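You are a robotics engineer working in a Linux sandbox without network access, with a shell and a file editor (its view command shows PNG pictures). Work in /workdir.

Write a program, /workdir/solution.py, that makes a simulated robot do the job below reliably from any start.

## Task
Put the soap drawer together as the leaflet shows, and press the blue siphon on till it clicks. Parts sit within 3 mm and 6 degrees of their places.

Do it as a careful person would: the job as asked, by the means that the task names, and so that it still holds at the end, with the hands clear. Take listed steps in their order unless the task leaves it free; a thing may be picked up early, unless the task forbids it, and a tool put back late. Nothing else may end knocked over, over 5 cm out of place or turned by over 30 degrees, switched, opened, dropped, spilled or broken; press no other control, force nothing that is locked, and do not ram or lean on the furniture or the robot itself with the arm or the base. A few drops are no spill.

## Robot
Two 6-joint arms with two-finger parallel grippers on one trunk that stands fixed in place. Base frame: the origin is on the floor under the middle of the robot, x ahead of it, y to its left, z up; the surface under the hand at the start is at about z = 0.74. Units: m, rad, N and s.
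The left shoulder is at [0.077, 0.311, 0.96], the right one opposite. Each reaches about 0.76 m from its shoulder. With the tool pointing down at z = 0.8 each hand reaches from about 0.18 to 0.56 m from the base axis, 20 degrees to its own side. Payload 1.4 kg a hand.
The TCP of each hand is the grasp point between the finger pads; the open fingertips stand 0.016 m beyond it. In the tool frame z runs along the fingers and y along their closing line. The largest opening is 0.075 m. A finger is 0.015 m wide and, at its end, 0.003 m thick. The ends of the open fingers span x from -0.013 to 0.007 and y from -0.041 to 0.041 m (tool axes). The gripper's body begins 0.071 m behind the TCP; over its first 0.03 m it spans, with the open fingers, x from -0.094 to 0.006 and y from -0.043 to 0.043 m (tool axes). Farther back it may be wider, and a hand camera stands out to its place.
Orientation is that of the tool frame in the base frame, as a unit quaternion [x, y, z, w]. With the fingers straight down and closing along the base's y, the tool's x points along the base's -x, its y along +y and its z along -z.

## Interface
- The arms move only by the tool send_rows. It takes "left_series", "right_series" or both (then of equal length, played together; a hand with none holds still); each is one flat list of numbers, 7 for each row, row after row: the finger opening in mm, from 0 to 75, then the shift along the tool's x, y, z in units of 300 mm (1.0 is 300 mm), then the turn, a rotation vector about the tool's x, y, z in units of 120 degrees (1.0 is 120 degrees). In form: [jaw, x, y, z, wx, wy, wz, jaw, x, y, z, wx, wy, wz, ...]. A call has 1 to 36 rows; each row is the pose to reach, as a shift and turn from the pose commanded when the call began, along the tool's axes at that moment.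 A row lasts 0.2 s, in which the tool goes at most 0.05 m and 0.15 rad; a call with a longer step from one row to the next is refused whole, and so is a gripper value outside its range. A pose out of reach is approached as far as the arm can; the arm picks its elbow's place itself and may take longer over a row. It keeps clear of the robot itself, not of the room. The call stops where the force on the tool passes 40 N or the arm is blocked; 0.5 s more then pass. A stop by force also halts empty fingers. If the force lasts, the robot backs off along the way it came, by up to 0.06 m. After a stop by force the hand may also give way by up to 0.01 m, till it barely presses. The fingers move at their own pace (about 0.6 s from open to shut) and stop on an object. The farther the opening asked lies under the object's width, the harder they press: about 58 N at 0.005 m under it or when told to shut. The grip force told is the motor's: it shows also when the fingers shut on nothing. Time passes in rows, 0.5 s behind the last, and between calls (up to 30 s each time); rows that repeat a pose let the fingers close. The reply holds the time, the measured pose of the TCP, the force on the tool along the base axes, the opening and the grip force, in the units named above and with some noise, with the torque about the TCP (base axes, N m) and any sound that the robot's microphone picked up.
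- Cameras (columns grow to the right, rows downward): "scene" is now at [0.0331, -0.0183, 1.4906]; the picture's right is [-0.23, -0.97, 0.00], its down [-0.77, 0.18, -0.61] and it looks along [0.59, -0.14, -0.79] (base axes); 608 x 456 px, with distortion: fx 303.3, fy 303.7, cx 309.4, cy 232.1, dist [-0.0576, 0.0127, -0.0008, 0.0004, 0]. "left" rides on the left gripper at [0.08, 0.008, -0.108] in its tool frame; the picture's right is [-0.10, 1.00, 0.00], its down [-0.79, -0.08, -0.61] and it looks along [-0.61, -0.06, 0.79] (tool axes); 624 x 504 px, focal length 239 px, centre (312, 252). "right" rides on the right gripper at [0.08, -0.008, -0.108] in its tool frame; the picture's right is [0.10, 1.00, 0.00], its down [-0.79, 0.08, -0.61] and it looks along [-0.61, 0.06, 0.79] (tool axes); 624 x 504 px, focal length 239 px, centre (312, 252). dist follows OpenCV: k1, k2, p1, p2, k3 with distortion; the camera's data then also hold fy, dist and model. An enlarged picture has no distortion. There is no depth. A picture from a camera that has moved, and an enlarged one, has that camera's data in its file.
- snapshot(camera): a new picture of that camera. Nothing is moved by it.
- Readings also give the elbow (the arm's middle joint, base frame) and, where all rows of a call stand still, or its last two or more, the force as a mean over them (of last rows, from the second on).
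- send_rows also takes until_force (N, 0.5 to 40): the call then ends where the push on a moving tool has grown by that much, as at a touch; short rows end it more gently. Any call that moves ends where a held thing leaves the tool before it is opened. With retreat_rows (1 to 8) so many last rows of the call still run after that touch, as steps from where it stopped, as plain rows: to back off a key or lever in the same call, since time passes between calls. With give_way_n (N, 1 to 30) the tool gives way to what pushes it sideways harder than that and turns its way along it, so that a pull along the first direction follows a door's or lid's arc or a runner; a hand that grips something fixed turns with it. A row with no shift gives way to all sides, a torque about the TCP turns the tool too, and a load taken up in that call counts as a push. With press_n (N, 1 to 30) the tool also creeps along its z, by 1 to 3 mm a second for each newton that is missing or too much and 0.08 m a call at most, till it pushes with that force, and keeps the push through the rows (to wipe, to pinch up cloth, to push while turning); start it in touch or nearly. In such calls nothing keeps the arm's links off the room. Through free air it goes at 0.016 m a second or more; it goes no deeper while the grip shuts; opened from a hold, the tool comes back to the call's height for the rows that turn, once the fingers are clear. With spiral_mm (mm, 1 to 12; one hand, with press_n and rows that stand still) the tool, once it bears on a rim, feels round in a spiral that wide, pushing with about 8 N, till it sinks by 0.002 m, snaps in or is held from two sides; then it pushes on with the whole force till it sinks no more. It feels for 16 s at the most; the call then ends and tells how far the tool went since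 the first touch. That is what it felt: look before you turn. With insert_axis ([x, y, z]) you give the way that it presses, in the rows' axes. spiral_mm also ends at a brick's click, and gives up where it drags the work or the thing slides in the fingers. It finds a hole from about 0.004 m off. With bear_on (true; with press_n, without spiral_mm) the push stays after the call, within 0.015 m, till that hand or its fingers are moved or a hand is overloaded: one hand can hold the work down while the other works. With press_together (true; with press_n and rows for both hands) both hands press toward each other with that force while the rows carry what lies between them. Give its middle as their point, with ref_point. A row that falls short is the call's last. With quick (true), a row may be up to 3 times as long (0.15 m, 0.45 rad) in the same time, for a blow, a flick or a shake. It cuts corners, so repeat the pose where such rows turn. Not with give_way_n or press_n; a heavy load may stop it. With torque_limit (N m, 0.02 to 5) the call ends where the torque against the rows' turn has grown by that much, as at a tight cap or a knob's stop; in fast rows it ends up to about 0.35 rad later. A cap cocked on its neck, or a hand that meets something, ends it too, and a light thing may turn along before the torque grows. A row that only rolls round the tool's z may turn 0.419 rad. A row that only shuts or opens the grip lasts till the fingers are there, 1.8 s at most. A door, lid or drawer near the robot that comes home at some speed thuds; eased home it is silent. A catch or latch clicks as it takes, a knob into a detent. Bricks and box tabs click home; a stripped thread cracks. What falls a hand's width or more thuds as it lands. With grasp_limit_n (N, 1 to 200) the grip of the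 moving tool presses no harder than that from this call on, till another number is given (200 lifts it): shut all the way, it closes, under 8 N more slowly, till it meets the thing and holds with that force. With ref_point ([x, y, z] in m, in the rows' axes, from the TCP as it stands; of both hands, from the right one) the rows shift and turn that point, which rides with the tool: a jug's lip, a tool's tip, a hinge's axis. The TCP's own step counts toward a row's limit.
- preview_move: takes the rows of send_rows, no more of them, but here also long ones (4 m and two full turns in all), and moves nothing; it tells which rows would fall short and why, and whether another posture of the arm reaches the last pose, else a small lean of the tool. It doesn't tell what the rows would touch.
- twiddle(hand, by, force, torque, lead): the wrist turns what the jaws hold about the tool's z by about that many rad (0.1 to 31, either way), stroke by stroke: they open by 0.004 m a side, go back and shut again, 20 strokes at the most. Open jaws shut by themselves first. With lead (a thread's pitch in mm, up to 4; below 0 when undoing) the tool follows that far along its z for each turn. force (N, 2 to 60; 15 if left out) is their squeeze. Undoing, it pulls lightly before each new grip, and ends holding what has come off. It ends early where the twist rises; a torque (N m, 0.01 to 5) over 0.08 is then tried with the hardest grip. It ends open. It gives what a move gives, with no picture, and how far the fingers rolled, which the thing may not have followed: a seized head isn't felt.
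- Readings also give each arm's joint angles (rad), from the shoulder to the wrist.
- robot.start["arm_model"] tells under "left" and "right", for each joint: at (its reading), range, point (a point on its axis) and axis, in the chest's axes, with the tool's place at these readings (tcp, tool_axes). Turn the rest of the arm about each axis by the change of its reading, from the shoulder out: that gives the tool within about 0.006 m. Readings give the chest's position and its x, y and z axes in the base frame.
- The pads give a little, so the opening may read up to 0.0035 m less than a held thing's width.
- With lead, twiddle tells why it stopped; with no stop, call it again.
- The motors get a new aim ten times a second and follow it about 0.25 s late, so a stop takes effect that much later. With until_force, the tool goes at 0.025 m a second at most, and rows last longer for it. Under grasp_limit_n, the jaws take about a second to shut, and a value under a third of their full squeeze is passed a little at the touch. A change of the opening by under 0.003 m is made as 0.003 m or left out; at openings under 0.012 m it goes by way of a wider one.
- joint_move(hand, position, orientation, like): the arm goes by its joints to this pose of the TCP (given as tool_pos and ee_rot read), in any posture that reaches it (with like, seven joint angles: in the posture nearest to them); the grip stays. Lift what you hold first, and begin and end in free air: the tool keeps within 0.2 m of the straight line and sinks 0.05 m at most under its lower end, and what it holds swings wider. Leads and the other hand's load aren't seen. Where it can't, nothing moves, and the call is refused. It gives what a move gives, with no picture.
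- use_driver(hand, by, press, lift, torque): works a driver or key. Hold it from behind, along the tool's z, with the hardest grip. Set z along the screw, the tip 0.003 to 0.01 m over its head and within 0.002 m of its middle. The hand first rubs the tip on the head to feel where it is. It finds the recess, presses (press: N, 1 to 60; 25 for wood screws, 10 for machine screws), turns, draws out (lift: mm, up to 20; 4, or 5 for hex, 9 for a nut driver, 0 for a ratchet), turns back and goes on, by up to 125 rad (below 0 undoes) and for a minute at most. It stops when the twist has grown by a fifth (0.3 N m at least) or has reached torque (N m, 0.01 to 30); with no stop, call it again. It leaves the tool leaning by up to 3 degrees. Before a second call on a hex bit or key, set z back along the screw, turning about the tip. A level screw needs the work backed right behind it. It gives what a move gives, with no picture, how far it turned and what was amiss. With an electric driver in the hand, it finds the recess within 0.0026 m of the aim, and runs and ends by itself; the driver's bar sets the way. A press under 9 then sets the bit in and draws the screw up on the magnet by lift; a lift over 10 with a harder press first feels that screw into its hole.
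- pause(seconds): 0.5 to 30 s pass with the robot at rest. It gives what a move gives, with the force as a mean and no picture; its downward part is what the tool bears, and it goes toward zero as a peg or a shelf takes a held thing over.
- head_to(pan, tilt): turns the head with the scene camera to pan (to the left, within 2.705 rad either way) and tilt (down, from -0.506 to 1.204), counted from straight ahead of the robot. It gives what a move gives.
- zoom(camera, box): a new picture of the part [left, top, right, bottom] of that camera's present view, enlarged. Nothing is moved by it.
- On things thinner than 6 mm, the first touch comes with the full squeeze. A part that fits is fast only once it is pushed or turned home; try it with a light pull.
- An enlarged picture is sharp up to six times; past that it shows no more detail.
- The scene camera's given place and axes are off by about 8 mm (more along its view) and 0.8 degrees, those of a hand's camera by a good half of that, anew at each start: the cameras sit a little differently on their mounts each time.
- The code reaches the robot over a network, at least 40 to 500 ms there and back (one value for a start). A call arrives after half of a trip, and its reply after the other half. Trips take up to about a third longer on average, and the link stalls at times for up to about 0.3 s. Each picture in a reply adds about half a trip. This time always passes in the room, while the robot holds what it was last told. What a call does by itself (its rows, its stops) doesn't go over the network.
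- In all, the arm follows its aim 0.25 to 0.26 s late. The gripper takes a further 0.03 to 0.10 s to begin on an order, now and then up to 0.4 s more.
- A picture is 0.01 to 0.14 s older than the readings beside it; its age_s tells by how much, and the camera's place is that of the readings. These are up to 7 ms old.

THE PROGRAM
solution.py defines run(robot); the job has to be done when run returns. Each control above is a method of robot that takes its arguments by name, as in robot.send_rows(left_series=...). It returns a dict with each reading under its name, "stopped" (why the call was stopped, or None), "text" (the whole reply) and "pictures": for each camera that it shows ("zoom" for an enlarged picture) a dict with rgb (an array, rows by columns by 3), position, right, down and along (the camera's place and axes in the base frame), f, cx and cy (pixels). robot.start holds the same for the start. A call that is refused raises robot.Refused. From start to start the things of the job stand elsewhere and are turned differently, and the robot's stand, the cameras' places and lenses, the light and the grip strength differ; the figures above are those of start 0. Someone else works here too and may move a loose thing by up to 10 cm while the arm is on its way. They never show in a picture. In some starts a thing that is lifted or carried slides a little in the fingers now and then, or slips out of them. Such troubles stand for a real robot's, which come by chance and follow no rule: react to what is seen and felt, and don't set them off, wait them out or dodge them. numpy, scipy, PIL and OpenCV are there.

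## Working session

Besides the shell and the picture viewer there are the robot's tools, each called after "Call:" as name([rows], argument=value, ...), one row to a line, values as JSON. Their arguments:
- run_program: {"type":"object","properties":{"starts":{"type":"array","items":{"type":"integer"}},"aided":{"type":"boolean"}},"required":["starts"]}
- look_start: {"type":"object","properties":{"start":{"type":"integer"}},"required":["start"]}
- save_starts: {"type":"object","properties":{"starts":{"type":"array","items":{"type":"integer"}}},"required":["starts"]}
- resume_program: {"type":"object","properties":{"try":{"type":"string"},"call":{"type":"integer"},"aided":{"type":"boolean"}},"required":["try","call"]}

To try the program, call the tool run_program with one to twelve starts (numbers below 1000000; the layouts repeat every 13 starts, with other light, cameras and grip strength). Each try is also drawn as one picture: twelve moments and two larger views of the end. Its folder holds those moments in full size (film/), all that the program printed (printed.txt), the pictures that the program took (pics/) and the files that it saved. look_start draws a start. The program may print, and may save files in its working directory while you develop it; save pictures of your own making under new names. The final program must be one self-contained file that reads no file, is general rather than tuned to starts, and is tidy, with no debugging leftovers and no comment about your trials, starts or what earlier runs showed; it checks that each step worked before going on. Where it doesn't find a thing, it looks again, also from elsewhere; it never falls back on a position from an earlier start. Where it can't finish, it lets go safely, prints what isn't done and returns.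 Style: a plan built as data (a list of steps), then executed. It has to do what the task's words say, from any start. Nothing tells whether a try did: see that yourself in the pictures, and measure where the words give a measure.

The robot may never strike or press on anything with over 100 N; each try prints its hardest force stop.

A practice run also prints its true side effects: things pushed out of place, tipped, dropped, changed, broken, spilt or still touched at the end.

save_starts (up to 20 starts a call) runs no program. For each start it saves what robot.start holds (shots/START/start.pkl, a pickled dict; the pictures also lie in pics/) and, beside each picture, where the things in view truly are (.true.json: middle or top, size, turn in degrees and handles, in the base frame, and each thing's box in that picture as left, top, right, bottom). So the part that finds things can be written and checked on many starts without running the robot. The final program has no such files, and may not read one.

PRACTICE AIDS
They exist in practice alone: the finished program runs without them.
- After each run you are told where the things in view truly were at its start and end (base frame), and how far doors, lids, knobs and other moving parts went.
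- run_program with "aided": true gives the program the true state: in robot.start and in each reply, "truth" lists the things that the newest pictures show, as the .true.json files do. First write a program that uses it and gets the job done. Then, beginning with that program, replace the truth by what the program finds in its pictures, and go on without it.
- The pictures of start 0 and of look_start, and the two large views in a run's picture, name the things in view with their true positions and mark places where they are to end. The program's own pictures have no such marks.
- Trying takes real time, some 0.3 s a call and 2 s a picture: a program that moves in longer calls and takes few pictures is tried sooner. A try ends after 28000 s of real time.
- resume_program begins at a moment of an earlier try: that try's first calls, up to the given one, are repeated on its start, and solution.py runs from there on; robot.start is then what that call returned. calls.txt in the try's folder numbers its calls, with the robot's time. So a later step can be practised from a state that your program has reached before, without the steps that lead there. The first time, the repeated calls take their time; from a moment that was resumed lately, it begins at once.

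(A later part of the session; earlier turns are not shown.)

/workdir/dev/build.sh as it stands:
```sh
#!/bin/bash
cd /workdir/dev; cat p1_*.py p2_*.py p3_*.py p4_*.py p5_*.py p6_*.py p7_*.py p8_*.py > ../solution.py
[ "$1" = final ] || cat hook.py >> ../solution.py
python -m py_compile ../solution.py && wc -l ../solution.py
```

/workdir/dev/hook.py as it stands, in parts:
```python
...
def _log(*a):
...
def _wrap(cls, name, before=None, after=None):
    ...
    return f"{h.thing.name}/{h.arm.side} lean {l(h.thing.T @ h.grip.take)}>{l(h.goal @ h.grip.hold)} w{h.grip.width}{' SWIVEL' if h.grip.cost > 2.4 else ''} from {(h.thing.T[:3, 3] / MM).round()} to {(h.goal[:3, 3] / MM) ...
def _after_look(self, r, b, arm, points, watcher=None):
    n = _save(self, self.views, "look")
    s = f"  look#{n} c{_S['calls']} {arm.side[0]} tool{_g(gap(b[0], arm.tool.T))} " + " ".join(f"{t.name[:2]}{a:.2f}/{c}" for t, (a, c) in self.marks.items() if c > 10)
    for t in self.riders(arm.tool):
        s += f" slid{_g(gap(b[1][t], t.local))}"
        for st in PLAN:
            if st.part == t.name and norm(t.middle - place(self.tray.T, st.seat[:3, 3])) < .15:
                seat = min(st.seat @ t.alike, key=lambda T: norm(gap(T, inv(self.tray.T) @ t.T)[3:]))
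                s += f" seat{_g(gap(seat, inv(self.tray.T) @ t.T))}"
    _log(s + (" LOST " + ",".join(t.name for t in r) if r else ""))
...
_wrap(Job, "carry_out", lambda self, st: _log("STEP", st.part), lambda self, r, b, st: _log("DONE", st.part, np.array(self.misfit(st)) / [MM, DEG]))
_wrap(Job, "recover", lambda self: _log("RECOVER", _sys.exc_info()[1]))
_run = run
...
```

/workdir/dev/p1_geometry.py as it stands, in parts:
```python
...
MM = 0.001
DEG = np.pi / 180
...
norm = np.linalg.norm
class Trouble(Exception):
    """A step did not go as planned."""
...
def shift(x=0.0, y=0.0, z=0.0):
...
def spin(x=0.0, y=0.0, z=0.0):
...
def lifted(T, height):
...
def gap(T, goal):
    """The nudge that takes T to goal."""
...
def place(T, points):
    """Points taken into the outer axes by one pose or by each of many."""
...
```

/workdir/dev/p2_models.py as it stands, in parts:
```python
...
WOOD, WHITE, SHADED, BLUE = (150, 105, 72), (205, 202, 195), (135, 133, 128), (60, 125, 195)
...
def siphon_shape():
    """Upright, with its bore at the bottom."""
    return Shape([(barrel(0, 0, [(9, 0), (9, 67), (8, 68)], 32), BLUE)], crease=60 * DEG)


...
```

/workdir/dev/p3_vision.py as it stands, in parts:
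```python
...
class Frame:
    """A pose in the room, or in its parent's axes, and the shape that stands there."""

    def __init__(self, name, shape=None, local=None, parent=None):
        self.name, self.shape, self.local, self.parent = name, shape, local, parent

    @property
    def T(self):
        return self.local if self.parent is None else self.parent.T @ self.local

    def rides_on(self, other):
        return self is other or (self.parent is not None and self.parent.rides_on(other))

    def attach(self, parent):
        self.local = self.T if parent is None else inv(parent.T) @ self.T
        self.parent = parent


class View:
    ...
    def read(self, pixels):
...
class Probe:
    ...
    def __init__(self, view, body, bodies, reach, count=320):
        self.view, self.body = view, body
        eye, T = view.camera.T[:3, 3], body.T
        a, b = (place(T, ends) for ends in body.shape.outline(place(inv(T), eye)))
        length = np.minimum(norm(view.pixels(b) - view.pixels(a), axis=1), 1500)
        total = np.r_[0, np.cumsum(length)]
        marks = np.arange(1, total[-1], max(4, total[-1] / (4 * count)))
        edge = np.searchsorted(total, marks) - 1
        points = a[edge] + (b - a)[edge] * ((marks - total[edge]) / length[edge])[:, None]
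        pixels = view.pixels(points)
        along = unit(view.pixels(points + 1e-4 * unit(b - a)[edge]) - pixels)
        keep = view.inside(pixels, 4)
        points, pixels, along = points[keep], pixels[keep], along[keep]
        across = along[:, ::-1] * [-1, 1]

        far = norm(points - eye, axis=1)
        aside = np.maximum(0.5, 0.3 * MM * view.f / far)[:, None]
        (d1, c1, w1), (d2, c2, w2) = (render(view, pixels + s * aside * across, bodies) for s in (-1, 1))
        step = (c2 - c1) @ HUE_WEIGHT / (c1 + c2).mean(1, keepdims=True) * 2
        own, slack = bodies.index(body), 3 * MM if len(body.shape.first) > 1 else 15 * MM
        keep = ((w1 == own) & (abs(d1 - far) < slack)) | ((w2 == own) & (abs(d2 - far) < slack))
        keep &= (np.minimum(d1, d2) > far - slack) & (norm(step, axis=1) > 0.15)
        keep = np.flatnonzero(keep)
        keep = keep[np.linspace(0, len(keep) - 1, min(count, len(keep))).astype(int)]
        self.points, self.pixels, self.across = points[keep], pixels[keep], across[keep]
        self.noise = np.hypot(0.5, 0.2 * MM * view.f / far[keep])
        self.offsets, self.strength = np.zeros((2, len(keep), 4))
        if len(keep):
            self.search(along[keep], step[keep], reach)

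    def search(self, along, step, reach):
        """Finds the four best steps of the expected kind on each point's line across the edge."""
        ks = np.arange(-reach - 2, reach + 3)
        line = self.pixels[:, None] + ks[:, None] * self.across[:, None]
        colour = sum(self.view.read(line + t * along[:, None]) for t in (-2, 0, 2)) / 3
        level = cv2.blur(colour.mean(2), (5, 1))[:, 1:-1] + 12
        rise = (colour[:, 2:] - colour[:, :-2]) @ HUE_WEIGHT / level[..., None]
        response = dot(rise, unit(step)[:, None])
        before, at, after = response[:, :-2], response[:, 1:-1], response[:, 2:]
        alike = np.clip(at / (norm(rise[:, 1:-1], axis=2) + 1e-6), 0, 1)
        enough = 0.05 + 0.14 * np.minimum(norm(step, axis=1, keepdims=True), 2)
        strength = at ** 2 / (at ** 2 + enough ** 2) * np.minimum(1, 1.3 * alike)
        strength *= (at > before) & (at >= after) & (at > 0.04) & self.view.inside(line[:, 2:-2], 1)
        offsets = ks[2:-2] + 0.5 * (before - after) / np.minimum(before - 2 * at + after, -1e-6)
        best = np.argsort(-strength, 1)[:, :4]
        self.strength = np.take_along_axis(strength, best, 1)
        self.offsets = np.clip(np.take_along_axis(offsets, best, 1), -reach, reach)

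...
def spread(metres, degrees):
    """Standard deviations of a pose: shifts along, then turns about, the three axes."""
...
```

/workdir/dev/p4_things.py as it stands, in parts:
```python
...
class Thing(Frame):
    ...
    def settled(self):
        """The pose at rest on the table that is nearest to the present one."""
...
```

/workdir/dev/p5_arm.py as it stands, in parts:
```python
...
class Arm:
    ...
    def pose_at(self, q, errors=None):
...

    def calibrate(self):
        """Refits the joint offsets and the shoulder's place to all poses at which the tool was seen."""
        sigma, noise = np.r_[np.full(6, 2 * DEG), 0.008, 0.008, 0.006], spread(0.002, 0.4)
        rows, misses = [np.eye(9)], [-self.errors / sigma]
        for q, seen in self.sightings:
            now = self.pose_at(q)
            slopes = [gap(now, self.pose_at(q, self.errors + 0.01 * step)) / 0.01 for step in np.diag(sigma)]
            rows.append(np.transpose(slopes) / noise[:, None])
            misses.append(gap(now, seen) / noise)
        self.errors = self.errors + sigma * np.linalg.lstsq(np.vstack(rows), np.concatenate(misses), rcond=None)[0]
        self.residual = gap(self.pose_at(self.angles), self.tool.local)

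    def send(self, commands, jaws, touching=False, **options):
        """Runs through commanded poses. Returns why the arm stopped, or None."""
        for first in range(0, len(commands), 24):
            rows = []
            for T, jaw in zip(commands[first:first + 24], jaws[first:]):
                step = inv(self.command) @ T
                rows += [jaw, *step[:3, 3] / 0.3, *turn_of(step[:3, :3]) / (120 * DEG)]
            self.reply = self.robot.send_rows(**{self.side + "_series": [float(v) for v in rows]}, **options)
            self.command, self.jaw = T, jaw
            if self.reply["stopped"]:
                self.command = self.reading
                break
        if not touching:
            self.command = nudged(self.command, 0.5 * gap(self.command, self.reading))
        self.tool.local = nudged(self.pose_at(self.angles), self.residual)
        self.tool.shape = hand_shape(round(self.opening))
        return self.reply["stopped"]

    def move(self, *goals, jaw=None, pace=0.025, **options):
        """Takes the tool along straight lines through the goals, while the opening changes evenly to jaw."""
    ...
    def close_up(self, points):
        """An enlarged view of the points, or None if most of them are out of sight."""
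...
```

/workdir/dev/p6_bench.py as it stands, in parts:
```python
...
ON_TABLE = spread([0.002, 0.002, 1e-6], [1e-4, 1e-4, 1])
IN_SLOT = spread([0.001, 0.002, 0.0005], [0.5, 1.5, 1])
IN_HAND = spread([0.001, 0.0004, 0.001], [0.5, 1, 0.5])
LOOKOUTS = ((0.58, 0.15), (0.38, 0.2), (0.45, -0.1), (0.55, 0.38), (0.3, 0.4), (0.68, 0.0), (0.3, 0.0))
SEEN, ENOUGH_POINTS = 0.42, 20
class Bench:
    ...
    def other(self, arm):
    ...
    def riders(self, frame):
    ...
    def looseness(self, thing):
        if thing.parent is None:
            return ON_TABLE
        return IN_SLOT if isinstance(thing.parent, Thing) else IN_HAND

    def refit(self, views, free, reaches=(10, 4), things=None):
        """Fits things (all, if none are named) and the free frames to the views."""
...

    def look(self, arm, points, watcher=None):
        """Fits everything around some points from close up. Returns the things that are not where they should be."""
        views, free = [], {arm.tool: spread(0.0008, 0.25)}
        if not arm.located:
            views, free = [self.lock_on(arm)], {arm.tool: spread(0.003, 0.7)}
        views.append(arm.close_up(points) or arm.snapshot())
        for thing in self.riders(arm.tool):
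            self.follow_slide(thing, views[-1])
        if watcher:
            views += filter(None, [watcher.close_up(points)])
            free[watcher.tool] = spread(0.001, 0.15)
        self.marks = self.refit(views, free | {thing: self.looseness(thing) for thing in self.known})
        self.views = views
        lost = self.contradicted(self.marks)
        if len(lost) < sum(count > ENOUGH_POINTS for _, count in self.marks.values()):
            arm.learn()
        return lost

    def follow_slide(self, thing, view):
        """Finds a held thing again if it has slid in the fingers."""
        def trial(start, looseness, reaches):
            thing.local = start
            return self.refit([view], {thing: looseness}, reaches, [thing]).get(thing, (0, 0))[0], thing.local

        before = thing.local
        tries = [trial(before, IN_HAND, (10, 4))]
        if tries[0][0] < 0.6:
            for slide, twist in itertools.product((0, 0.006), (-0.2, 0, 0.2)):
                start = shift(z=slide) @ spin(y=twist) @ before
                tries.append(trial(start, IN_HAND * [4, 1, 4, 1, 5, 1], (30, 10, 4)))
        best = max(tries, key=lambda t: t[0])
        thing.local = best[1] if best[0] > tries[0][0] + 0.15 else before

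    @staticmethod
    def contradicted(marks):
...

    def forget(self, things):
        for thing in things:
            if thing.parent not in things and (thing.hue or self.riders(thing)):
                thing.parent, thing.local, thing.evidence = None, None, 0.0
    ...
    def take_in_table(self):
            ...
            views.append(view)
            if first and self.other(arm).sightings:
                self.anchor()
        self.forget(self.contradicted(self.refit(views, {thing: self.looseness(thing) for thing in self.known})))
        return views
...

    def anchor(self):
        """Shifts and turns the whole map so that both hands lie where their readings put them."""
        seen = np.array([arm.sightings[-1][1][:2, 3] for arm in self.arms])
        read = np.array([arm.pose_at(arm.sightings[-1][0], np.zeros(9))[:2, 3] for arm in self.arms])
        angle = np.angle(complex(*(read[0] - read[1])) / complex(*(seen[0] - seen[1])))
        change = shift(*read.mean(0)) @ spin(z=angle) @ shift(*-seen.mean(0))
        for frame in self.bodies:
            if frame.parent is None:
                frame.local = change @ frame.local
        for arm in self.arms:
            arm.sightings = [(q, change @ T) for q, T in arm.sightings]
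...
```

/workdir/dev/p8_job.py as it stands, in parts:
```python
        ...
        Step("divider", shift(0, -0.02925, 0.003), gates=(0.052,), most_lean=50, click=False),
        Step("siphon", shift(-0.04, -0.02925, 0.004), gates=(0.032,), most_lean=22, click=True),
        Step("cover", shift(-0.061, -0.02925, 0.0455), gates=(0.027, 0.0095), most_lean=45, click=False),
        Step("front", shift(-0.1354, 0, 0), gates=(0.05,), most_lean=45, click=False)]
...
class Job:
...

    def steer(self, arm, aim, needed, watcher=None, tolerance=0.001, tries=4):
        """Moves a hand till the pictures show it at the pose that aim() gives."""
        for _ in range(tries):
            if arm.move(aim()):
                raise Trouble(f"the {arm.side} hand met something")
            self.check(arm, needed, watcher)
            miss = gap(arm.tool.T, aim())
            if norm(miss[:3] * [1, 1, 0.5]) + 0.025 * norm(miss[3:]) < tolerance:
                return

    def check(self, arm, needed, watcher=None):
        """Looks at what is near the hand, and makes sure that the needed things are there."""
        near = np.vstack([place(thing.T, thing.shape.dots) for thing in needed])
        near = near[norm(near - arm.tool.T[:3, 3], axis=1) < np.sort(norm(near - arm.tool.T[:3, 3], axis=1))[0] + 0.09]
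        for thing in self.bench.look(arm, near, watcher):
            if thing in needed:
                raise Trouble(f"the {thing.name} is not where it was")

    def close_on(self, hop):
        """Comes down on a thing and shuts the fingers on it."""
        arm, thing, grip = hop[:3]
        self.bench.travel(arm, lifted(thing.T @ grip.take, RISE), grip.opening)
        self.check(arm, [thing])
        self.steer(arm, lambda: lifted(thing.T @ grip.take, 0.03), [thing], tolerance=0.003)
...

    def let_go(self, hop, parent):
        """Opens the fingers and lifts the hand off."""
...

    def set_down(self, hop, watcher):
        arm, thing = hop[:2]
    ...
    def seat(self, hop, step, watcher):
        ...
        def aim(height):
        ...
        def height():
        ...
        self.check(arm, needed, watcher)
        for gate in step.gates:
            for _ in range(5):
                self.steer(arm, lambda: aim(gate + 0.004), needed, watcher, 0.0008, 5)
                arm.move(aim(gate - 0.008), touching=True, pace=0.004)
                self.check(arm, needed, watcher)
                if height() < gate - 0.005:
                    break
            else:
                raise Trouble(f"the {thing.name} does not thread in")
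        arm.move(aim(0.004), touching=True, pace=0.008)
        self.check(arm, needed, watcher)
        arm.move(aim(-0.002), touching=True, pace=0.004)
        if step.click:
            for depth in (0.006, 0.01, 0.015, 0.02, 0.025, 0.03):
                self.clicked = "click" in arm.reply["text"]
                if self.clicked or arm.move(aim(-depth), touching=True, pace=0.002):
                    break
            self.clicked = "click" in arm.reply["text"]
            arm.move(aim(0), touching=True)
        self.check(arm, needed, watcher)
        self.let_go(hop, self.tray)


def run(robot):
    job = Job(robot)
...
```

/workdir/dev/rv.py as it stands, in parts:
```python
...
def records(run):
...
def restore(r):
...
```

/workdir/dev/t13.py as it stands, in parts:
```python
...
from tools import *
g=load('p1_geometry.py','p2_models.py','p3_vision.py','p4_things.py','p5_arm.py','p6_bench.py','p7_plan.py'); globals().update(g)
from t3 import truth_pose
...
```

```bash
cd /workdir/dev; cat > ed.py <<'EOF'
def sub(p,a,b,n=1):
    s=open(p).read(); assert a in s,(p,a); open(p,'w').write(s.replace(a,b,n))
def between(p,a,b,new):
    s=open(p).read(); i=s.index(a); j=s.index(b,i) if b else len(s); open(p,'w').write(s[:i]+new+s[j:])
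EOF
python - <<'EOF'
from ed import *
sub('p6_bench.py','''IN_HAND = spread''','''IN_SEAT = spread(0.0001, 0.1)
IN_HAND = spread''')
sub('p6_bench.py','''        if thing.parent is None:
            return ON_TABLE
        return IN_SLOT if''','''        if thing.parent in (None, self.tray):
            return IN_SEAT if thing.parent else ON_TABLE
        return IN_SLOT if''')
between('p6_bench.py','''        for thing in self.riders(arm.tool):
            self.follow_slide''','''        self.views = views''','''        if watcher:
            views += filter(None, [watcher.close_up(points)])
            free[watcher.tool] = spread(0.001, 0.15)
        held = [thing for thing in self.riders(arm.tool) if not threaded]
        if held:
            self.refit(views, free, things=[thing for thing in self.known if thing not in held])
            self.follow_slide(held[0], views)
        self.marks = self.refit(views, free | {thing: self.looseness(thing) for thing in self.known})
''')
sub('p6_bench.py','def look(self, arm, points, watcher=None):','def look(self, arm, points, watcher=None, threaded=False):')
between('p6_bench.py','    def follow_slide','    @staticmethod','''    def follow_slide(self, thing, views):
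        """Finds a held thing again if it has slid in the fingers."""
        def trial(start, looseness, reaches):
            thing.local = start
            agreement, count = self.refit(views, {thing: looseness}, reaches, [thing]).get(thing, (0, 0))
            return (agreement - 0.25) * count, agreement, thing.local

        before = thing.local
        tries = [trial(before, IN_HAND, (10, 4))]
        if tries[0][1] < 0.7:
            for slide, twist in itertools.product((0, 0.006), (-0.2, 0, 0.2)):
                start = shift(z=slide) @ spin(y=twist) @ before
                tries.append(trial(start, IN_HAND * [4, 1, 4, 1, 5, 1], (30, 10, 4)))
        best = max(tries, key=lambda t: t[0])
        thing.local = best[2] if best[0] > 1.2 * tries[0][0] + 10 and best[1] > SEEN else before

''')
between('p8_job.py','    def steer(','    def close_on','''    def steer(self, arm, aim, needed, watcher=None, tolerance=0.001, tries=4):
        """Brings a hand down till the pictures show it at the pose that aim() gives.

        It always comes from above, since the joints' friction then leaves it at the same place each time.
        """
        for _ in range(tries):
            above = lifted(aim(), 0.01)
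            if arm.move(above, above, lifted(aim(), 0.005), aim()):
                raise Trouble(f"the {arm.side} hand met something")
            self.check(arm, needed, watcher)
            miss = gap(arm.tool.T, aim())
            if norm(miss[:3] * [1, 1, 0.4]) + 0.025 * norm(miss[3:]) < tolerance:
                return

    def check(self, arm, needed, watcher=None, threaded=False):
        """Looks at what is near the hand, and makes sure that the needed things are there."""
        near = np.vstack([place(thing.T, thing.shape.dots) for thing in needed])
        far = norm(near - arm.tool.T[:3, 3], axis=1)
        for thing in self.bench.look(arm, near[far < far.min() + 0.09], watcher, threaded):
            if thing in needed and not (threaded and thing.parent is arm.tool):
                raise Trouble(f"the {thing.name} is not where it was")

''')
between('p8_job.py','        for gate in step.gates:','def run(robot)','''        for gate in step.gates:
            for _ in range(5):
                self.steer(arm, lambda: aim(gate + 0.004), needed, watcher, 0.001, 4)
                arm.move(aim(gate - 0.009), touching=True, pace=0.004)
                self.check(arm, needed, watcher, threaded=True)
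                if height() < gate - 0.005:
                    break
            else:
                raise Trouble(f"the {thing.name} does not thread in")
        arm.move(aim(min(height(), 0.006)), aim(-0.004), touching=True, pace=0.006)
        if step.click:
            for depth in (0.01, 0.015, 0.02, 0.025, 0.03, 0.04):
                self.clicked = "click" in arm.reply["text"]
                if self.clicked or arm.move(aim(-depth), touching=True, pace=0.002):
                    break
            self.clicked = "click" in arm.reply["text"]
            arm.move(aim(0), touching=True)
        self.check(arm, needed, watcher, threaded=True)
        self.let_go(hop, self.tray, lifted(seat, max(0, height() - 0.002)))


''')
between('p8_job.py','    def let_go','    def set_down','''    def let_go(self, hop, parent=None, local=None):
        """Opens the fingers and lifts the hand off."""
        arm, thing, grip = hop[:3]
        arm.grip(min(grip.opening, grip.width + 14))
        thing.parent, thing.local = parent, thing.settled() if parent is None else local
        arm.move(lifted(arm.tool.T, RISE))
        self.check(arm, [parent or thing])
        if parent:
            self.bench.refit(self.bench.views, {thing: spread([0.0005, 0.0005, 0.002], 1)}, things=[thing])

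''')
sub('hook.py','def _after_look(self, r, b, arm, points, watcher=None):','def _after_look(self, r, b, arm, *a, **k):')
sub('hook.py',' if c > 10)',' if c > 10 and (c > 99 or a < .5 or t.parent is arm.tool or len(self.marks) < 3))')
EOF
./build.sh
```

```text
1588 ../solution.py
```

Call:
run_program(starts=[3])

```text
start 3: the program ran to its end; ended at 544 s after 384 calls; force stops 1, the hardest at 44 N; side effects: none; picture: runs/018_start3/film.png
truly, at the start (base frame, m): soap drawer tray middle [0.388, -0.025, 0.767], turned 2.0 degrees; liquid gauge middle [0.558, -0.199, 0.785], turned -56.0 degrees; drawer divider middle [0.591, -0.249, 0.785], turned -56.0 degrees; softener cover middle [0.477, 0.161, 0.752], turned -1.0 degrees; drawer front middle [0.53, 0.313, 0.779], turned 64.0 degrees; siphon middle [0.494, -0.344, 0.749], turned -136.0 degrees
truly, at the end (base frame, m): soap drawer tray middle [0.388, -0.023, 0.767], turned 3.0 degrees; liquid gauge middle [0.44, 0.009, 0.781], turned 3.0 degrees; drawer divider middle [0.393, -0.052, 0.781], turned 3.0 degrees; softener cover middle [0.477, 0.161, 0.752], turned -1.0 degrees; drawer front middle [0.53, 0.313, 0.779], turned 64.0 degrees; siphon middle [0.353, -0.054, 0.781], turned -130.0 degrees; slotted block middle [0.574, -0.222, 0.753], turned -57.0 degrees
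siphon: the siphon is not where it was
siphon: the siphon is not where it was
siphon: the siphon is not where it was
siphon: the siphon is not where it was
siphon: the siphon is not where it was
siphon: the siphon is not where it was
siphon: the siphon is not where it was
siphon: the siphon is not where it was
siphon: the siphon is not where it was
siphon: the siphon is not where it was
EXC Trouble('the siphon would not go in')
```

```bash
cd /workdir; L=runs/018_start3/log.txt; sed -n '1,/STEP siphon/p' $L | grep -v -e look -e send -e table -e search | cut -c1-150;  sed -n '/STEP siphon/,$p' $L | cut -c1-200 | head -90
```

```text
fingers left True [-1.1 2.9 3.2 -0.3 0.1 0.1]
fingers right True [-1.2 -1.1 -4.9 0.3 0.0 -0.1]
STEP gauge
close_on c46 t40 gauge/right lean 20>20 w3 from [ 577. -177.  748.] to [447.  16. 743.]
seat c58 t67 
let_go c74 t87 
DONE gauge [1.4 0.4]
STEP divider
close_on c92 t99 divider/right lean 20>19 w3 from [ 616. -226.  748.] to [405. -45. 743.]
seat c106 t130 
let_go c119 t149 
DONE divider [0.3 0.1]
STEP siphon
STEP siphon
  table#31 c134 known ['tr', 'bl', 'ga', 'di', 'co', 'fr', 'si']
  look#32 c137 l tool[-2.2 0.0 -0.0 0.2 -0.7 0.3] tr0.76/640 bl0.75/391 ga0.75/118 di0.29/81
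close_on c137 t162 siphon/right lean 44>45 w18 from [ 550. -304.  749.] to [ 505. -315.  740.]
  look#33 c140 r tool[7.3 4.6 0.1 0.1 0.6 0.2] tr0.90/280 bl0.79/132 si0.00/308 LOST siphon
RECOVER the siphon is not where it was
   send c141 r n2 jaw51.8 read-cmd[-1.4 0.3 0.1 -0.1 0.2 -0.3] F[ 1.1 -0.4  0.7]
  table#34 c150 known ['tr', 'bl', 'ga', 'di', 'co', 'fr']
  search siphon [ 523. -254.  749.]
  look#35 c155 l tool[-1.3 1.0 -0.8 0.1 -0.4 -0.0] tr0.74/640 bl0.68/273 ga0.79/106 di0.31/76
close_on c155 t189 siphon/right lean 44>45 w18 from [ 524. -254.  749.] to [ 415. -180.  740.]
  look#36 c158 r tool[2.9 2.0 1.2 -0.1 0.2 0.0] tr0.86/320 bl0.80/203 si0.87/300
  look#37 c160 r tool[0.1 0.1 -0.5 0.1 0.0 -0.0] bl0.65/177 si0.77/241
  look#38 c162 r tool[-0.0 0.1 -0.1 0.3 0.0 0.1] bl0.53/305 si0.84/197
   send c163 r n2 jaw16.6 read-cmd[-0.1 0.1 0.5 -0.0 -0.0 0.1] F[-0.1 -0.4  2.3]
  look#39 c165 r tool[0.1 -0.8 0.2 -0.2 0.3 -0.1] bl0.73/320 si0.93/165 slid[-0.2 0.2 0.0 -0.1 -0.1 -0.1]
set_down c165 t213 
  look#40 c170 r tool[4.5 1.0 2.1 0.1 -0.1 0.1] tr0.82/415 bl0.69/425 di0.32/119 si0.88/291 slid[0.2 0.0 0.0 -0.0 0.1 -0.0]
  look#41 c173 r tool[-0.2 0.0 -0.3 -0.0 0.0 0.0] si0.86/263 tr0.80/111 di0.31/97 slid[-0.2 0.1 0.1 -0.1 -0.1 -0.1] seat[31.3 -136.7 2.2 -0.3 -0.0 -6.7]
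   send c174 r n2 jaw16.6 read-cmd[0.7 0.9 0.8 0.4 -0.2 -0.0] F[ 0.1 -0.3  2.6]
let_go c174 t228 
   send c175 r n2 jaw31.7 read-cmd[0.6 0.8 0.7 0.4 -0.2 -0.0] F[-0.5  0.2  2.2]
  look#42 c177 r tool[0.0 -0.1 -0.1 0.0 0.1 0.0] si0.86/113
  table#43 c186 known ['tr', 'bl', 'ga', 'di', 'co', 'fr', 'si']
  look#44 c189 l tool[-0.8 -0.5 -0.2 0.0 -0.3 0.5] tr0.77/640 bl0.69/255 di0.29/75
close_on c189 t241 siphon/right lean 0>0 w18 from [ 415. -178.  740.] to [367. -49. 744.]
  look#45 c193 r tool[4.1 -0.6 1.7 0.1 -0.2 -0.1] tr0.80/298 bl0.69/172 si0.93/214
  look#46 c195 r tool[-0.1 -0.0 -0.3 -0.0 0.0 0.0] si0.95/221
  look#47 c197 r tool[0.0 0.0 1.1 -0.1 -0.2 -0.0] si0.90/251
   send c198 r n2 jaw16.6 read-cmd[-0.3 -0.1 -0.4 -0.0 -0.2 0.1] F[1.7 1.3 1.4]
  look#48 c200 r tool[0.0 -0.1 -0.1 -0.0 -0.0 0.0] si0.84/211 slid[-0.1 0.2 -0.1 -0.3 -0.1 0.0]
seat c200 t266 
  look#49 c204 r tool[2.3 -0.3 0.6 -0.1 -0.2 0.1] tr0.82/809 di0.26/261 co0.91/109 si0.71/254 slid[0.3 -0.0 -1.3 -0.1 -0.9 -0.0] seat[2.3 -1.2 59.1 0.6 -0.1 0.5]
  look#50 c207 r tool[0.6 -0.4 0.2 0.0 0.0 -0.2] tr0.83/558 ga0.48/33 di0.26/175 si0.68/176 slid[-0.1 -0.0 -0.0 -0.0 -0.2 -0.0] seat[0.1 -1.4 37.2 0.1 0.1 0.3]
   send c208 r n5 jaw16.6 read-cmd[0.2 0.2 0.4 0.2 0.1 0.0] F[-0.6  0.6  1. ]
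  look#51 c210 r tool[0.2 0.1 0.1 -0.1 0.1 0.1] tr0.83/534 ga0.50/38 di0.27/127 si0.62/138 slid[-0.2 -0.0 0.4 0.0 0.0 -0.0] seat[0.1 -0.0 23.0 0.1 0.2 0.4]
   send c211 r n6 jaw16.6 read-cmd[0.6 -0.3 6.2 -0.2 -0.3 0.2] F[ 0.   3.1 15.2]
   !! 212 heard: snap
   send c212 r n4 jaw16.6 read-cmd[0.5 -1.9 9.9 -0.7 -0.1 0.2] F[ 0.2  3.4 23.1]
   send c213 r n4 jaw17.0 read-cmd[-0.6 -3.5 12.6 -1.1 -0.1 0.2] F[-2.2  2.6 29. ]
   send c214 r n4 jaw17.0 read-cmd[-1.7 -4.3 13.8 -1.7 0.1 0.2] F[-2.8  2.6 31.7]
   send c215 r n4 jaw17.0 read-cmd[-1.9 -4.8 17.8 -2.0 0.0 0.2] F[-2.2  4.7 37.7]
   !! 216 stops so far: 1, the hardest at 44 N | stopped in row 2 (right hand): the force on the tool passed its limit at 44 N (the readings are from after the stop); the commanded pose is now the mea
   send c216 r n4 jaw17.0 read-cmd[0.7 -2.5 30.6 -1.6 -0.7 0.3] F[-0.3  1.6 16.1]
   send c217 r n2 jaw16.6 read-cmd[0.7 -2.8 0.8 -1.1 -0.7 0.3] F[-0.4  3.8 16.4]
  look#52 c219 r tool[-0.2 0.7 2.0 -0.0 -0.2 0.2] tr0.83/510 ga0.71/107 di0.29/107 si0.46/87 slid[-0.6 -0.1 0.3 0.1 -0.3 -0.0] seat[1.4 -1.6 2.6 -0.8 -0.9 0.8]
let_go c219 t290 
   send c220 r n2 jaw31.7 read-cmd[-1.4 -3.4 -6.3 -0.7 0.4 0.1] F[0.7 2.1 0.4]
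  look#53 c222 r tool[0.2 -0.1 -2.5 0.1 0.1 -0.1] tr0.82/320 di0.18/75 co0.90/187 si0.17/64 LOST divider,siphon
  table#54 c230 known ['tr', 'bl', 'ga', 'di', 'co', 'fr', 'si']
  look#55 c233 l tool[-1.4 -0.1 0.2 0.2 -0.7 0.2] tr0.76/640 bl0.71/269 di0.30/73
close_on c233 t302 siphon/right lean 0>0 w18 from [367. -50. 746.] to [367. -50. 744.]
  look#56 c236 r tool[2.4 0.8 0.0 0.0 -0.1 -0.1] tr0.81/406 di0.24/153 si0.46/220 LOST divider
  look#57 c238 r tool[0.0 -0.2 0.2 -0.3 0.1 -0.0] di0.02/35 si0.39/221 LOST divider,siphon
RECOVER the siphon is not where it was
   send c239 r n2 jaw48.3 read-cmd[-0.6 -0.2 -1.1 -0.0 -0.1 -0.0] F[ 0.6 -0.3  0.9]
  table#58 c248 known ['tr', 'bl', 'ga', 'di', 'co', 'fr', 'si']
  look#59 c251 l tool[-0.6 0.9 -0.2 0.2 -0.7 0.3] tr0.77/640 bl0.69/268 ga0.76/103 di0.30/72
close_on c251 t330 siphon/right lean 0>0 w18 from [367. -48. 746.] to [366. -49. 744.]
  look#60 c254 r tool[0.8 0.9 -1.2 0.0 -0.4 -0.2] tr0.70/405 di0.20/145 si0.45/218 LOST divider
  look#61 c256 r tool[0.1 0.1 1.2 -0.1 0.2 -0.0] di0.12/34 si0.39/220 LOST divider,siphon
RECOVER the siphon is not where it was
   send c257 r n2 jaw48.0 read-cmd[-0.5 0.5 -1.1 0.1 -0.0 0.1] F[ 1.1 -0.3  0.1]
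  table#62 c266 known ['tr', 'bl', 'ga', 'di', 'co', 'fr', 'si']
  look#63 c269 l tool[-1.2 0.7 -0.4 0.1 -0.5 0.1] tr0.76/640 bl0.70/261 ga0.76/100 di0.30/73
close_on c269 t358 siphon/right lean 0>0 w18 from [366. -48. 747.] to [366. -49. 744.]
  look#64 c272 r tool[1.2 1.5 0.0 -0.1 -0.1 -0.3] tr0.81/412 di0.25/163 co0.90/101 si0.47/213 LOST divider
  look#65 c274 r tool[-0.0 0.0 0.2 -0.1 0.1 0.0] di0.10/31 si0.40/220 LOST divider,siphon
RECOVER the siphon is not where it was
   send c275 r n2 jaw48.3 read-cmd[-0.2 0.7 -1.4 0.1 -0.0 0.2] F[-0.2  0.4 -0.5]
  table#66 c284 known ['tr', 'bl', 'ga', 'di', 'co', 'fr', 'si']
  look#67 c287 l tool[-0.9 -0.2 -0.2 0.1 -0.8 -0.1] tr0.76/640 bl0.70/265 ga0.78/101 di0.32/71
close_on c287 t385 siphon/right lean 0>0 w18 from [366. -48. 747.] to [366. -48. 744.]
  look#68 c290 r tool[1.1 2.0 0.3 -0.1 -0.2 -0.4] tr0.80/412 di0.22/157 si0.48/215 LOST divider
  look#69 c292 r tool[0.0 -0.1 0.2 -0.1 0.0 -0.0] di0.10/40 si0.40/218 LOST divider,siphon
RECOVER the siphon is not where it was
   send c293 r n2 jaw47.7 read-cmd[-0.2 0.4 1.0 0.0 0.0 -0.0] F[0.5 0.3 0.2]
  table#70 c302 known ['tr', 'bl', 'ga', 'di', 'co', 'fr', 'si']
  look#71 c305 l tool[-0.8 1.7 -0.2 0.0 -0.6 0.3] tr0.77/640 bl0.70/264 ga0.77/102 di0.31/74
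close_on c305 t413 siphon/right lean 0>0 w18 from [366. -47. 747.] to [366. -48. 744.]
  look#72 c308 r tool[1.4 1.6 0.2 -0.1 -0.3 -0.7] tr0.81/408 di0.25/153 si0.49/216
  look#73 c310 r tool[-0.1 0.0 0.2 -0.0 0.1 0.0] di0.10/28 si0.40/219 LOST divider,siphon
RECOVER the siphon is not where it was
   send c311 r n2 jaw48.6 read-cmd[-1.1 0.1 -0.0 0.0 0.0 -0.0] F[ 0.5  0.8 -0.8]
  table#74 c320 known ['tr', 'bl', 'ga', 'di', 'co', 'fr', 'si']
  look#75 c323 l tool[-0.4 1.5 -0.7 0.2 -0.8 0.1] tr0.77/640 bl0.71/264 di0.31/72
close_on c323 t440 siphon/right lean 0>0 w18 from [367. -47. 747.] to [367. -48. 744.]
  look#76 c326 r tool[1.5 2.2 0.5 -0.1 -0.2 -0.7] tr0.81/412 di0.24/161 si0.47/212 LOST divider
  look#77 c328 r tool[-0.0 0.0 0.1 -0.0 0.0 0.0] di0.10/37 si0.40/219 LOST divider,siphon
RECOVER the siphon is not where it was
```

```bash
cd /workdir/dev; python rv.py 018_start3 50 53 57 56:1 54:1 -c 3 -g .9; head -12 ../runs/018_start3/log.txt | grep -v send | cut -c1-150
```

```text
fingers left True [-1.1 2.9 3.2 -0.3 0.1 0.1]
fingers right True [-1.2 -1.1 -4.9 0.3 0.0 -0.1]
STEP gauge
  search tray [362.  -2. 740.]
  search tray [419.  -1. 740.]
  table#1 c14 known ['tr']
  search block False
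  search cover [473. 176. 740.]
```

View /tmp/a.png

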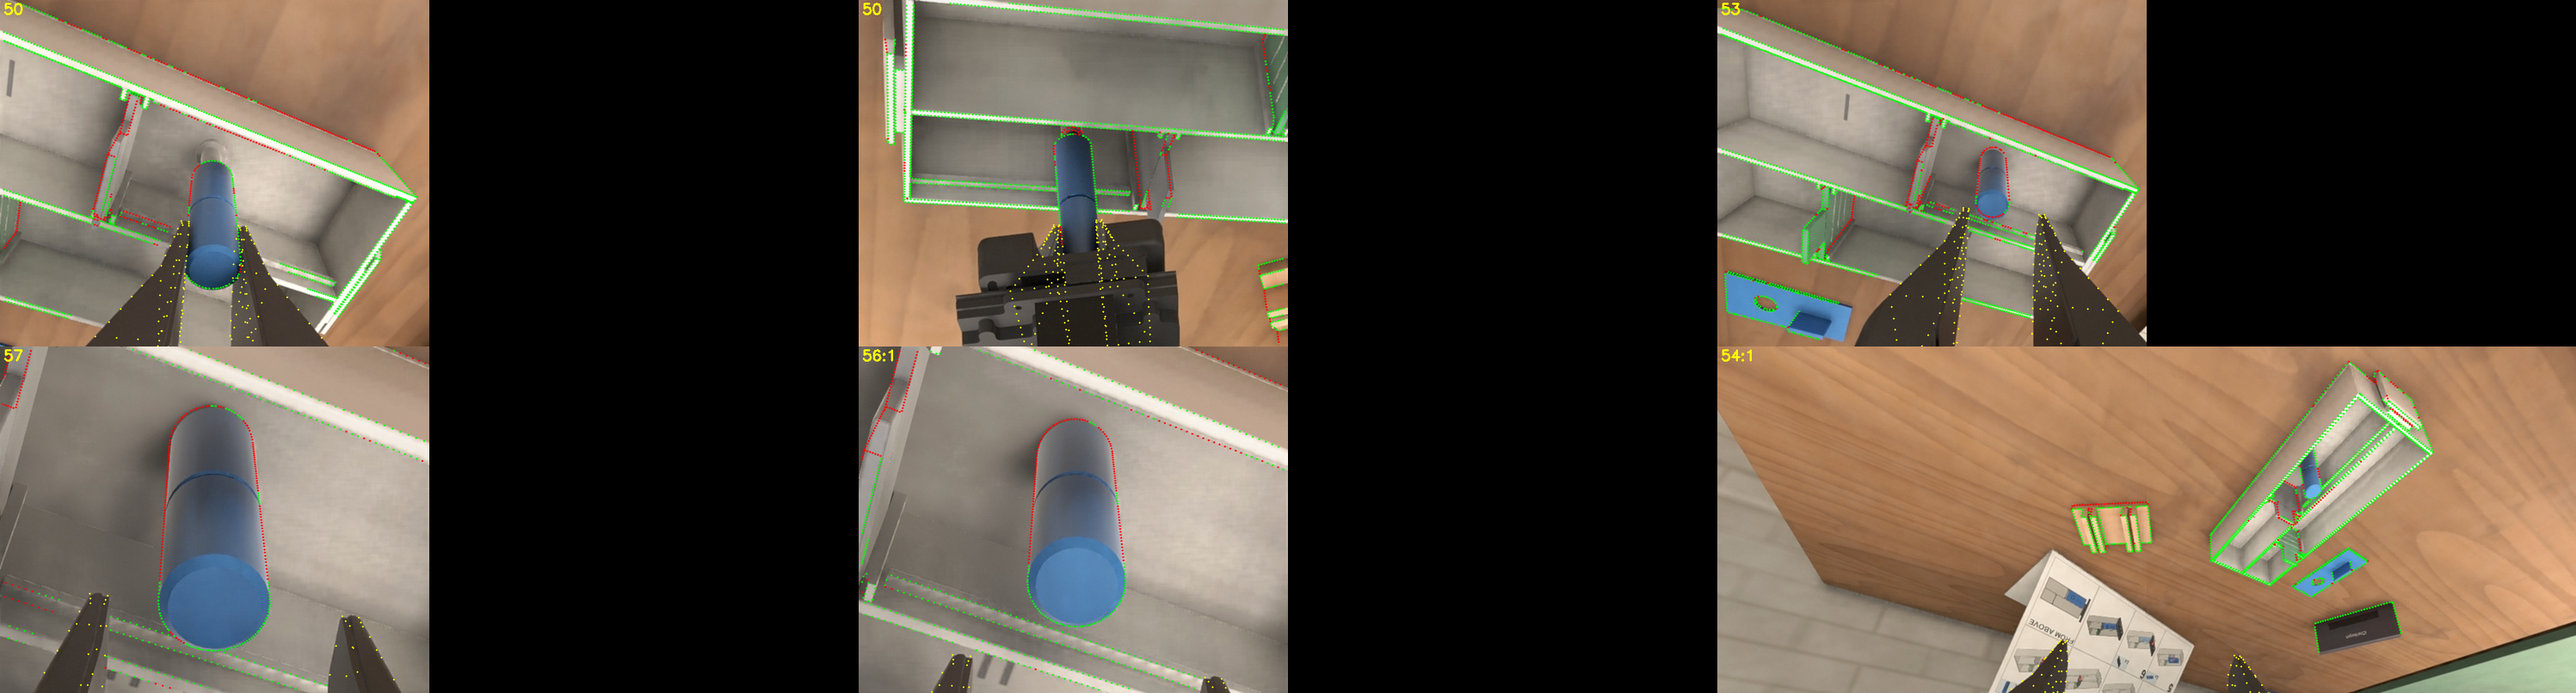

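```bash
cd /workdir/dev; python - <<'EOF'
from ed import *
sub('p2_models.py','[(9, 0), (9, 67), (8, 68)], 32), BLUE)], crease=60 * DEG)','[(9, 0), (9, 66.5), (7.5, 68)], 32), BLUE)], crease=40 * DEG)')
sub('p3_vision.py','''        self.offsets, self.strength = np.zeros((2, len(keep), 4))
        if len(keep):
            self.search(along[keep], step[keep], reach)

    def search(self, along, step, reach):
        """Finds the four best steps of the expected kind on each point's line across the edge."""
''','''        self.offsets, self.strength = np.zeros((2, len(keep), 4))
        greys = [np.ptp(c[keep], axis=1) < 0.1 * c[keep, 2] for c in (c1, c2)]
        tinted = [c[keep, 2] > c[keep, 0] for c in (c1, c2)]
        if len(keep):
            self.search(along[keep], step[keep], greys[0] & greys[1] & (tinted[0] | tinted[1]), reach)

    def search(self, along, step, either_way, reach):
        """Finds the four best steps of the expected kind on each point's line across the edge.

        either_way: points at which the glossy grey plate may look lighter or darker than what is beside it.
        """
''')
sub('p3_vision.py','''        before, at, after =''','''        response[either_way] = abs(response[either_way])
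        before, at, after =''')
between('p5_arm.py','    def calibrate(','    def send(','''    def best_errors(self, change=np.eye(4)):
        """The joint offsets and shoulder shift that best explain all sightings (moved by change), and the misfits."""
        sigma, noise = np.r_[np.full(6, 2 * DEG), 0.006, 0.006, 0.006], spread(0.002, 0.4)
        rows, misses = [np.eye(9)], [-self.errors / sigma]
        for q, seen in self.sightings:
            now = self.pose_at(q)
            slopes = [gap(now, self.pose_at(q, self.errors + 0.01 * step)) / 0.01 for step in np.diag(sigma)]
            rows.append(np.transpose(slopes) / noise[:, None])
            misses.append(gap(now, change @ seen) / noise)
        rows, misses = np.vstack(rows), np.concatenate(misses)
        step = np.linalg.lstsq(rows, misses, rcond=None)[0]
        return self.errors + sigma * step, misses - rows @ step

    def calibrate(self):
        self.errors = self.best_errors()[0]
        self.residual = gap(self.pose_at(self.angles), self.tool.local)

''')
between('p6_bench.py','    def anchor(','        for frame in self.bodies:','''    def anchor(self):
        """Shifts and turns the whole map so that it agrees best with both arms' readings."""
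        def misfits(x, y, angle):
            return np.concatenate([arm.best_errors(shift(x, y) @ spin(z=angle))[1] for arm in self.arms])

        now = misfits(0, 0, 0)
        slopes = np.transpose([misfits(*step) - now for step in 0.001 * np.eye(3)]) / 0.001
        x, y, angle = np.linalg.lstsq(slopes, -now, rcond=None)[0]
        change = shift(x, y) @ spin(z=angle)
''')
sub('p6_bench.py','''            if first and self.other(arm).sightings:
                self.anchor()
''','''        if all(arm.sightings for arm in self.arms) and self.leaflet is None:
            self.anchor()
            self.anchor()
''')
sub('p6_bench.py','''            if thing.parent not in things and (thing.hue or self.riders(thing)):''','''            if thing.parent not in things + [self.tray] and (thing.hue or self.riders(thing)):''')
sub('p8_job.py','shift(-0.04, -0.02925, 0.004), gates=(0.032,)','shift(-0.04, -0.02925, 0.0065), gates=(0.0295,)')
sub('p8_job.py','gates=(0.027, 0.0095)','gates=(0.029, 0.0095)')
between('p8_job.py','        arm.move(aim(min(height(), 0.006))','def run(robot)','''        self.push_home(hop, step, aim, height())
        self.check(arm, needed, watcher, threaded=True)
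        self.let_go(hop, self.tray, lifted(seat, max(0, height() - 0.002)), watcher)

    def push_home(self, hop, step, aim, height):
        """Pushes a threaded part down: lightly, or harder and harder till it clicks. The soft joints set the force."""
        hop.arm.move(aim(min(height, 0.006)), aim(-0.004), touching=True, pace=0.006)
        if step.click:
            for depth in np.arange(0.008, 0.05, 0.004):
                if hop.arm.heard_click or hop.arm.move(aim(-depth), touching=True, pace=0.002):
                    break
            self.clicked = hop.arm.heard_click
            hop.arm.move(aim(0.001), touching=True)


''')
sub('p8_job.py','def let_go(self, hop, parent=None, local=None):','def let_go(self, hop, parent=None, local=None, watcher=None):')
sub('p8_job.py','self.check(arm, [parent or thing])','self.check(arm, [parent or thing], watcher)')
sub('p5_arm.py','''    @property
    def angles(self):''','''    @property
    def heard_click(self):
        return any(line.startswith("heard") and ("snap" in line or "click" in line) for line in self.reply["text"].splitlines())

    @property
    def angles(self):''')
sub('hook.py','_wrap(Job, "recover"','_wrap(Bench, "anchor", None, lambda self, r, b: _log("  anchor", self.tray.T[:2, 3] / MM, [a.errors / np.r_[[DEG] * 6, [MM] * 3] for a in self.arms]))\n_wrap(Job, "recover"')
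EOF
cat > t15.py <<'EOF'
from rv import *
R=records('018_start3')
for n in (31,32,49,50,51,52,53,56,57):
    B,V=restore(R[n]); m=B.refit(V,{t:B.looseness(t) for t in B.known}); print(n,{t.name[:2]:round(float(a),2) for t,(a,c) in m.items() if c>20})
EOF
python t15.py; ./build.sh
```

```text
31 {'tr': 0.77, 'bl': 0.75, 'ga': 0.72, 'di': 0.39, 'co': 0.88, 'fr': 0.7, 'si': 0.82}
32 {'tr': 0.76, 'bl': 0.73, 'ga': 0.69, 'di': 0.44, 'si': 0.83}
49 {'tr': 0.82, 'ga': 0.67, 'di': 0.41, 'co': 0.91, 'fr': 0.91, 'si': 0.62, 'bl': 0.65}
50 {'tr': 0.82, 'ga': 0.47, 'di': 0.39, 'si': 0.61, 'bl': 0.67}
51 {'tr': 0.82, 'ga': 0.44, 'di': 0.41, 'co': 0.89, 'si': 0.59, 'bl': 0.65}
52 {'tr': 0.83, 'ga': 0.66, 'di': 0.41, 'co': 0.85, 'si': 0.57, 'bl': 0.71}
53 {'tr': 0.81, 'ga': 0.69, 'di': 0.35, 'co': 0.89, 'si': 0.22}
56 {'tr': 0.81, 'ga': 0.65, 'di': 0.48, 'co': 0.88, 'fr': 0.88, 'si': 0.54}
57 {'tr': 0.72, 'di': 0.44, 'si': 0.48}
1611 ../solution.py
```

Call:
run_program(starts=[3])

```text
start 3: the program ran to its end; ended at 433 s after 336 calls; force stops 0; side effects: none; picture: runs/019_start3/film.png
truly, at the start (base frame, m): soap drawer tray middle [0.388, -0.025, 0.767], turned 2.0 degrees; liquid gauge middle [0.558, -0.199, 0.785], turned -56.0 degrees; drawer divider middle [0.591, -0.249, 0.785], turned -56.0 degrees; softener cover middle [0.477, 0.161, 0.752], turned -1.0 degrees; drawer front middle [0.53, 0.313, 0.779], turned 64.0 degrees; siphon middle [0.494, -0.344, 0.749], turned -136.0 degrees
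truly, at the end (base frame, m): soap drawer tray middle [0.39, -0.023, 0.767], turned 2.0 degrees; liquid gauge middle [0.443, 0.009, 0.781], turned 2.0 degrees; drawer divider middle [0.395, -0.052, 0.781], turned 2.0 degrees; softener cover middle [0.477, 0.161, 0.752], turned -1.0 degrees; drawer front middle [0.53, 0.313, 0.779], turned 64.0 degrees; siphon middle [0.355, -0.054, 0.781], turned -178.0 degrees
gauge: the gauge is not where it was
cover: no place for the right hand to watch from
cover: no place for the right hand to watch from
cover: no place for the right hand to watch from
cover: no place for the right hand to watch from
cover: no place for the right hand to watch from
cover: no place for the right hand to watch from
cover: no place for the right hand to watch from
cover: no place for the right hand to watch from
cover: no place for the right hand to watch from
cover: no place for the right hand to watch from
cover: no place for the right hand to watch from
cover: no place for the right hand to watch from
EXC Trouble('the cover would not go in')
```

```bash
cd /workdir; L=runs/019_start3/log.txt; sed -n '1,/STEP cover/p' $L | grep -v -e look -e send -e table -e search | cut -c1-170;  sed -n '/STEP cover/,$p' $L | cut -c1-180 | head -70
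```

```text
fingers left True [-1.1 2.9 3.2 -0.3 0.1 0.1]
fingers right True [-1.2 -1.1 -4.9 0.3 0.0 -0.1]
STEP gauge
  anchor [412.6 -21.7] [array([-1.4, -0.6, -0.8, -1.6, -1.4,  2.8,  0.7,  2. , -1.7]), array([-0.3,  0.1,  0.9,  0.4,  1.4,  0.4, -1.2,  2. , -2.1])]
  anchor [413. -23.] [array([-1.2, -0.5, -0.8, -1.6, -1.3,  2.8,  0.9,  2.1, -1.4]), array([-0.1,  0.2,  0.7,  0.6,  1.5,  0.5, -0.9,  2.1, -0.7])]
  anchor [401.4 -29.2] [array([-0.7, -0.6, -0.6, -1.5, -1.7,  2.2, -0.5,  3.4, -1.1]), array([-1.4, -0.9, -0. ,  2.7,  1.6,  0.5,  0.5,  3.4, -6.8])]
  anchor [401.5 -29. ] [array([-0.7, -0.6, -0.6, -1.5, -1.7,  2.2, -0.6,  3.3, -1.1]), array([-1.4, -0.9, -0. ,  2.7,  1.6,  0.5,  0.6,  3.3, -6.7])]
  anchor [395.7 -31.8] [array([-0.2, -0.7, -0.6, -1.4, -1.9,  1.8, -0.8,  1.4, -1. ]), array([-1.2, -1.2,  0.8,  2.8,  1.9,  1.3,  0.8,  1.4, -4. ])]
  anchor [395.7 -31.7] [array([-0.2, -0.7, -0.6, -1.4, -1.9,  1.8, -0.8,  1.4, -1. ]), array([-1.1, -1.2,  0.8,  2.8,  1.9,  1.3,  0.8,  1.4, -4. ])]
close_on c44 t38 gauge/right lean 20>20 w3 from [ 558. -206.  748.] to [445.  -1. 743.]
seat c56 t66 
   !! 73 stopped in row 5 (right hand): the held thing left the tool; the commanded pose is now the measured one
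let_go c78 t95 
close_on c93 t108 gauge/right lean 10>9 w3 from [446.   0. 752.] to [446.   0. 743.]
RECOVER the gauge is not where it was
close_on c113 t138 gauge/right lean 10>9 w3 from [446.  -0. 752.] to [446.  -0. 743.]
seat c123 t161 
let_go c139 t181 
DONE gauge [1.2 0.6]
STEP divider
close_on c158 t193 divider/right lean 20>19 w3 from [ 592. -255.  748.] to [399. -60. 743.]
seat c172 t224 
let_go c188 t247 
DONE divider [0.9 0.4]
STEP siphon
close_on c207 t260 siphon/right lean 44>45 w18 from [ 520. -327.  749.] to [ 460. -315.  740.]
set_down c217 t287 
let_go c225 t299 
close_on c239 t311 siphon/right lean 0>0 w18 from [ 460. -316.  740.] to [359. -59. 746.]
seat c251 t336 
   !! 273 heard: snap
let_go c276 t370 
DONE siphon [0.6 0.3]
STEP cover
STEP cover
  table#76 c292 known ['tr', 'bl', 'ga', 'di', 'co', 'fr', 'si']
RECOVER no place for the right hand to watch from
  table#77 c296 known ['tr', 'bl', 'ga', 'di', 'co', 'fr', 'si']
RECOVER no place for the right hand to watch from
  table#78 c300 known ['tr', 'bl', 'ga', 'di', 'co', 'fr', 'si']
RECOVER no place for the right hand to watch from
  table#79 c304 known ['tr', 'bl', 'ga', 'di', 'co', 'fr', 'si']
RECOVER no place for the right hand to watch from
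  table#80 c308 known ['tr', 'bl', 'ga', 'di', 'co', 'fr', 'si']
RECOVER no place for the right hand to watch from
  table#81 c312 known ['tr', 'bl', 'ga', 'di', 'co', 'fr', 'si']
RECOVER no place for the right hand to watch from
  table#82 c316 known ['tr', 'bl', 'ga', 'di', 'co', 'fr', 'si']
RECOVER no place for the right hand to watch from
  table#83 c320 known ['tr', 'bl', 'ga', 'di', 'co', 'fr', 'si']
RECOVER no place for the right hand to watch from
  table#84 c324 known ['tr', 'bl', 'ga', 'di', 'co', 'fr', 'si']
RECOVER no place for the right hand to watch from
  table#85 c328 known ['tr', 'bl', 'ga', 'di', 'co', 'fr', 'si']
RECOVER no place for the right hand to watch from
  table#86 c332 known ['tr', 'bl', 'ga', 'di', 'co', 'fr', 'si']
RECOVER no place for the right hand to watch from
  table#87 c336 known ['tr', 'bl', 'ga', 'di', 'co', 'fr', 'si']
RECOVER no place for the right hand to watch from
Traceback (most recent call last):
  File "solution.py", line 1607, in run
    _run(_Robot(robot))
    ~~~~^^^^^^^^^^^^^^^
  File "solution.py", line 1535, in run
    job.carry_out(step)
    ~~~~~~~~~~~~~^^^^^^
  File "solution.py", line 1576, in w
    r = f(self, *a, **k)
  File "solution.py", line 1376, in carry_out
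    raise Trouble(f"the {step.part} would not go in")
<run_path>.Trouble: the cover would not go in

calls 336 real 453 cpu 98
```

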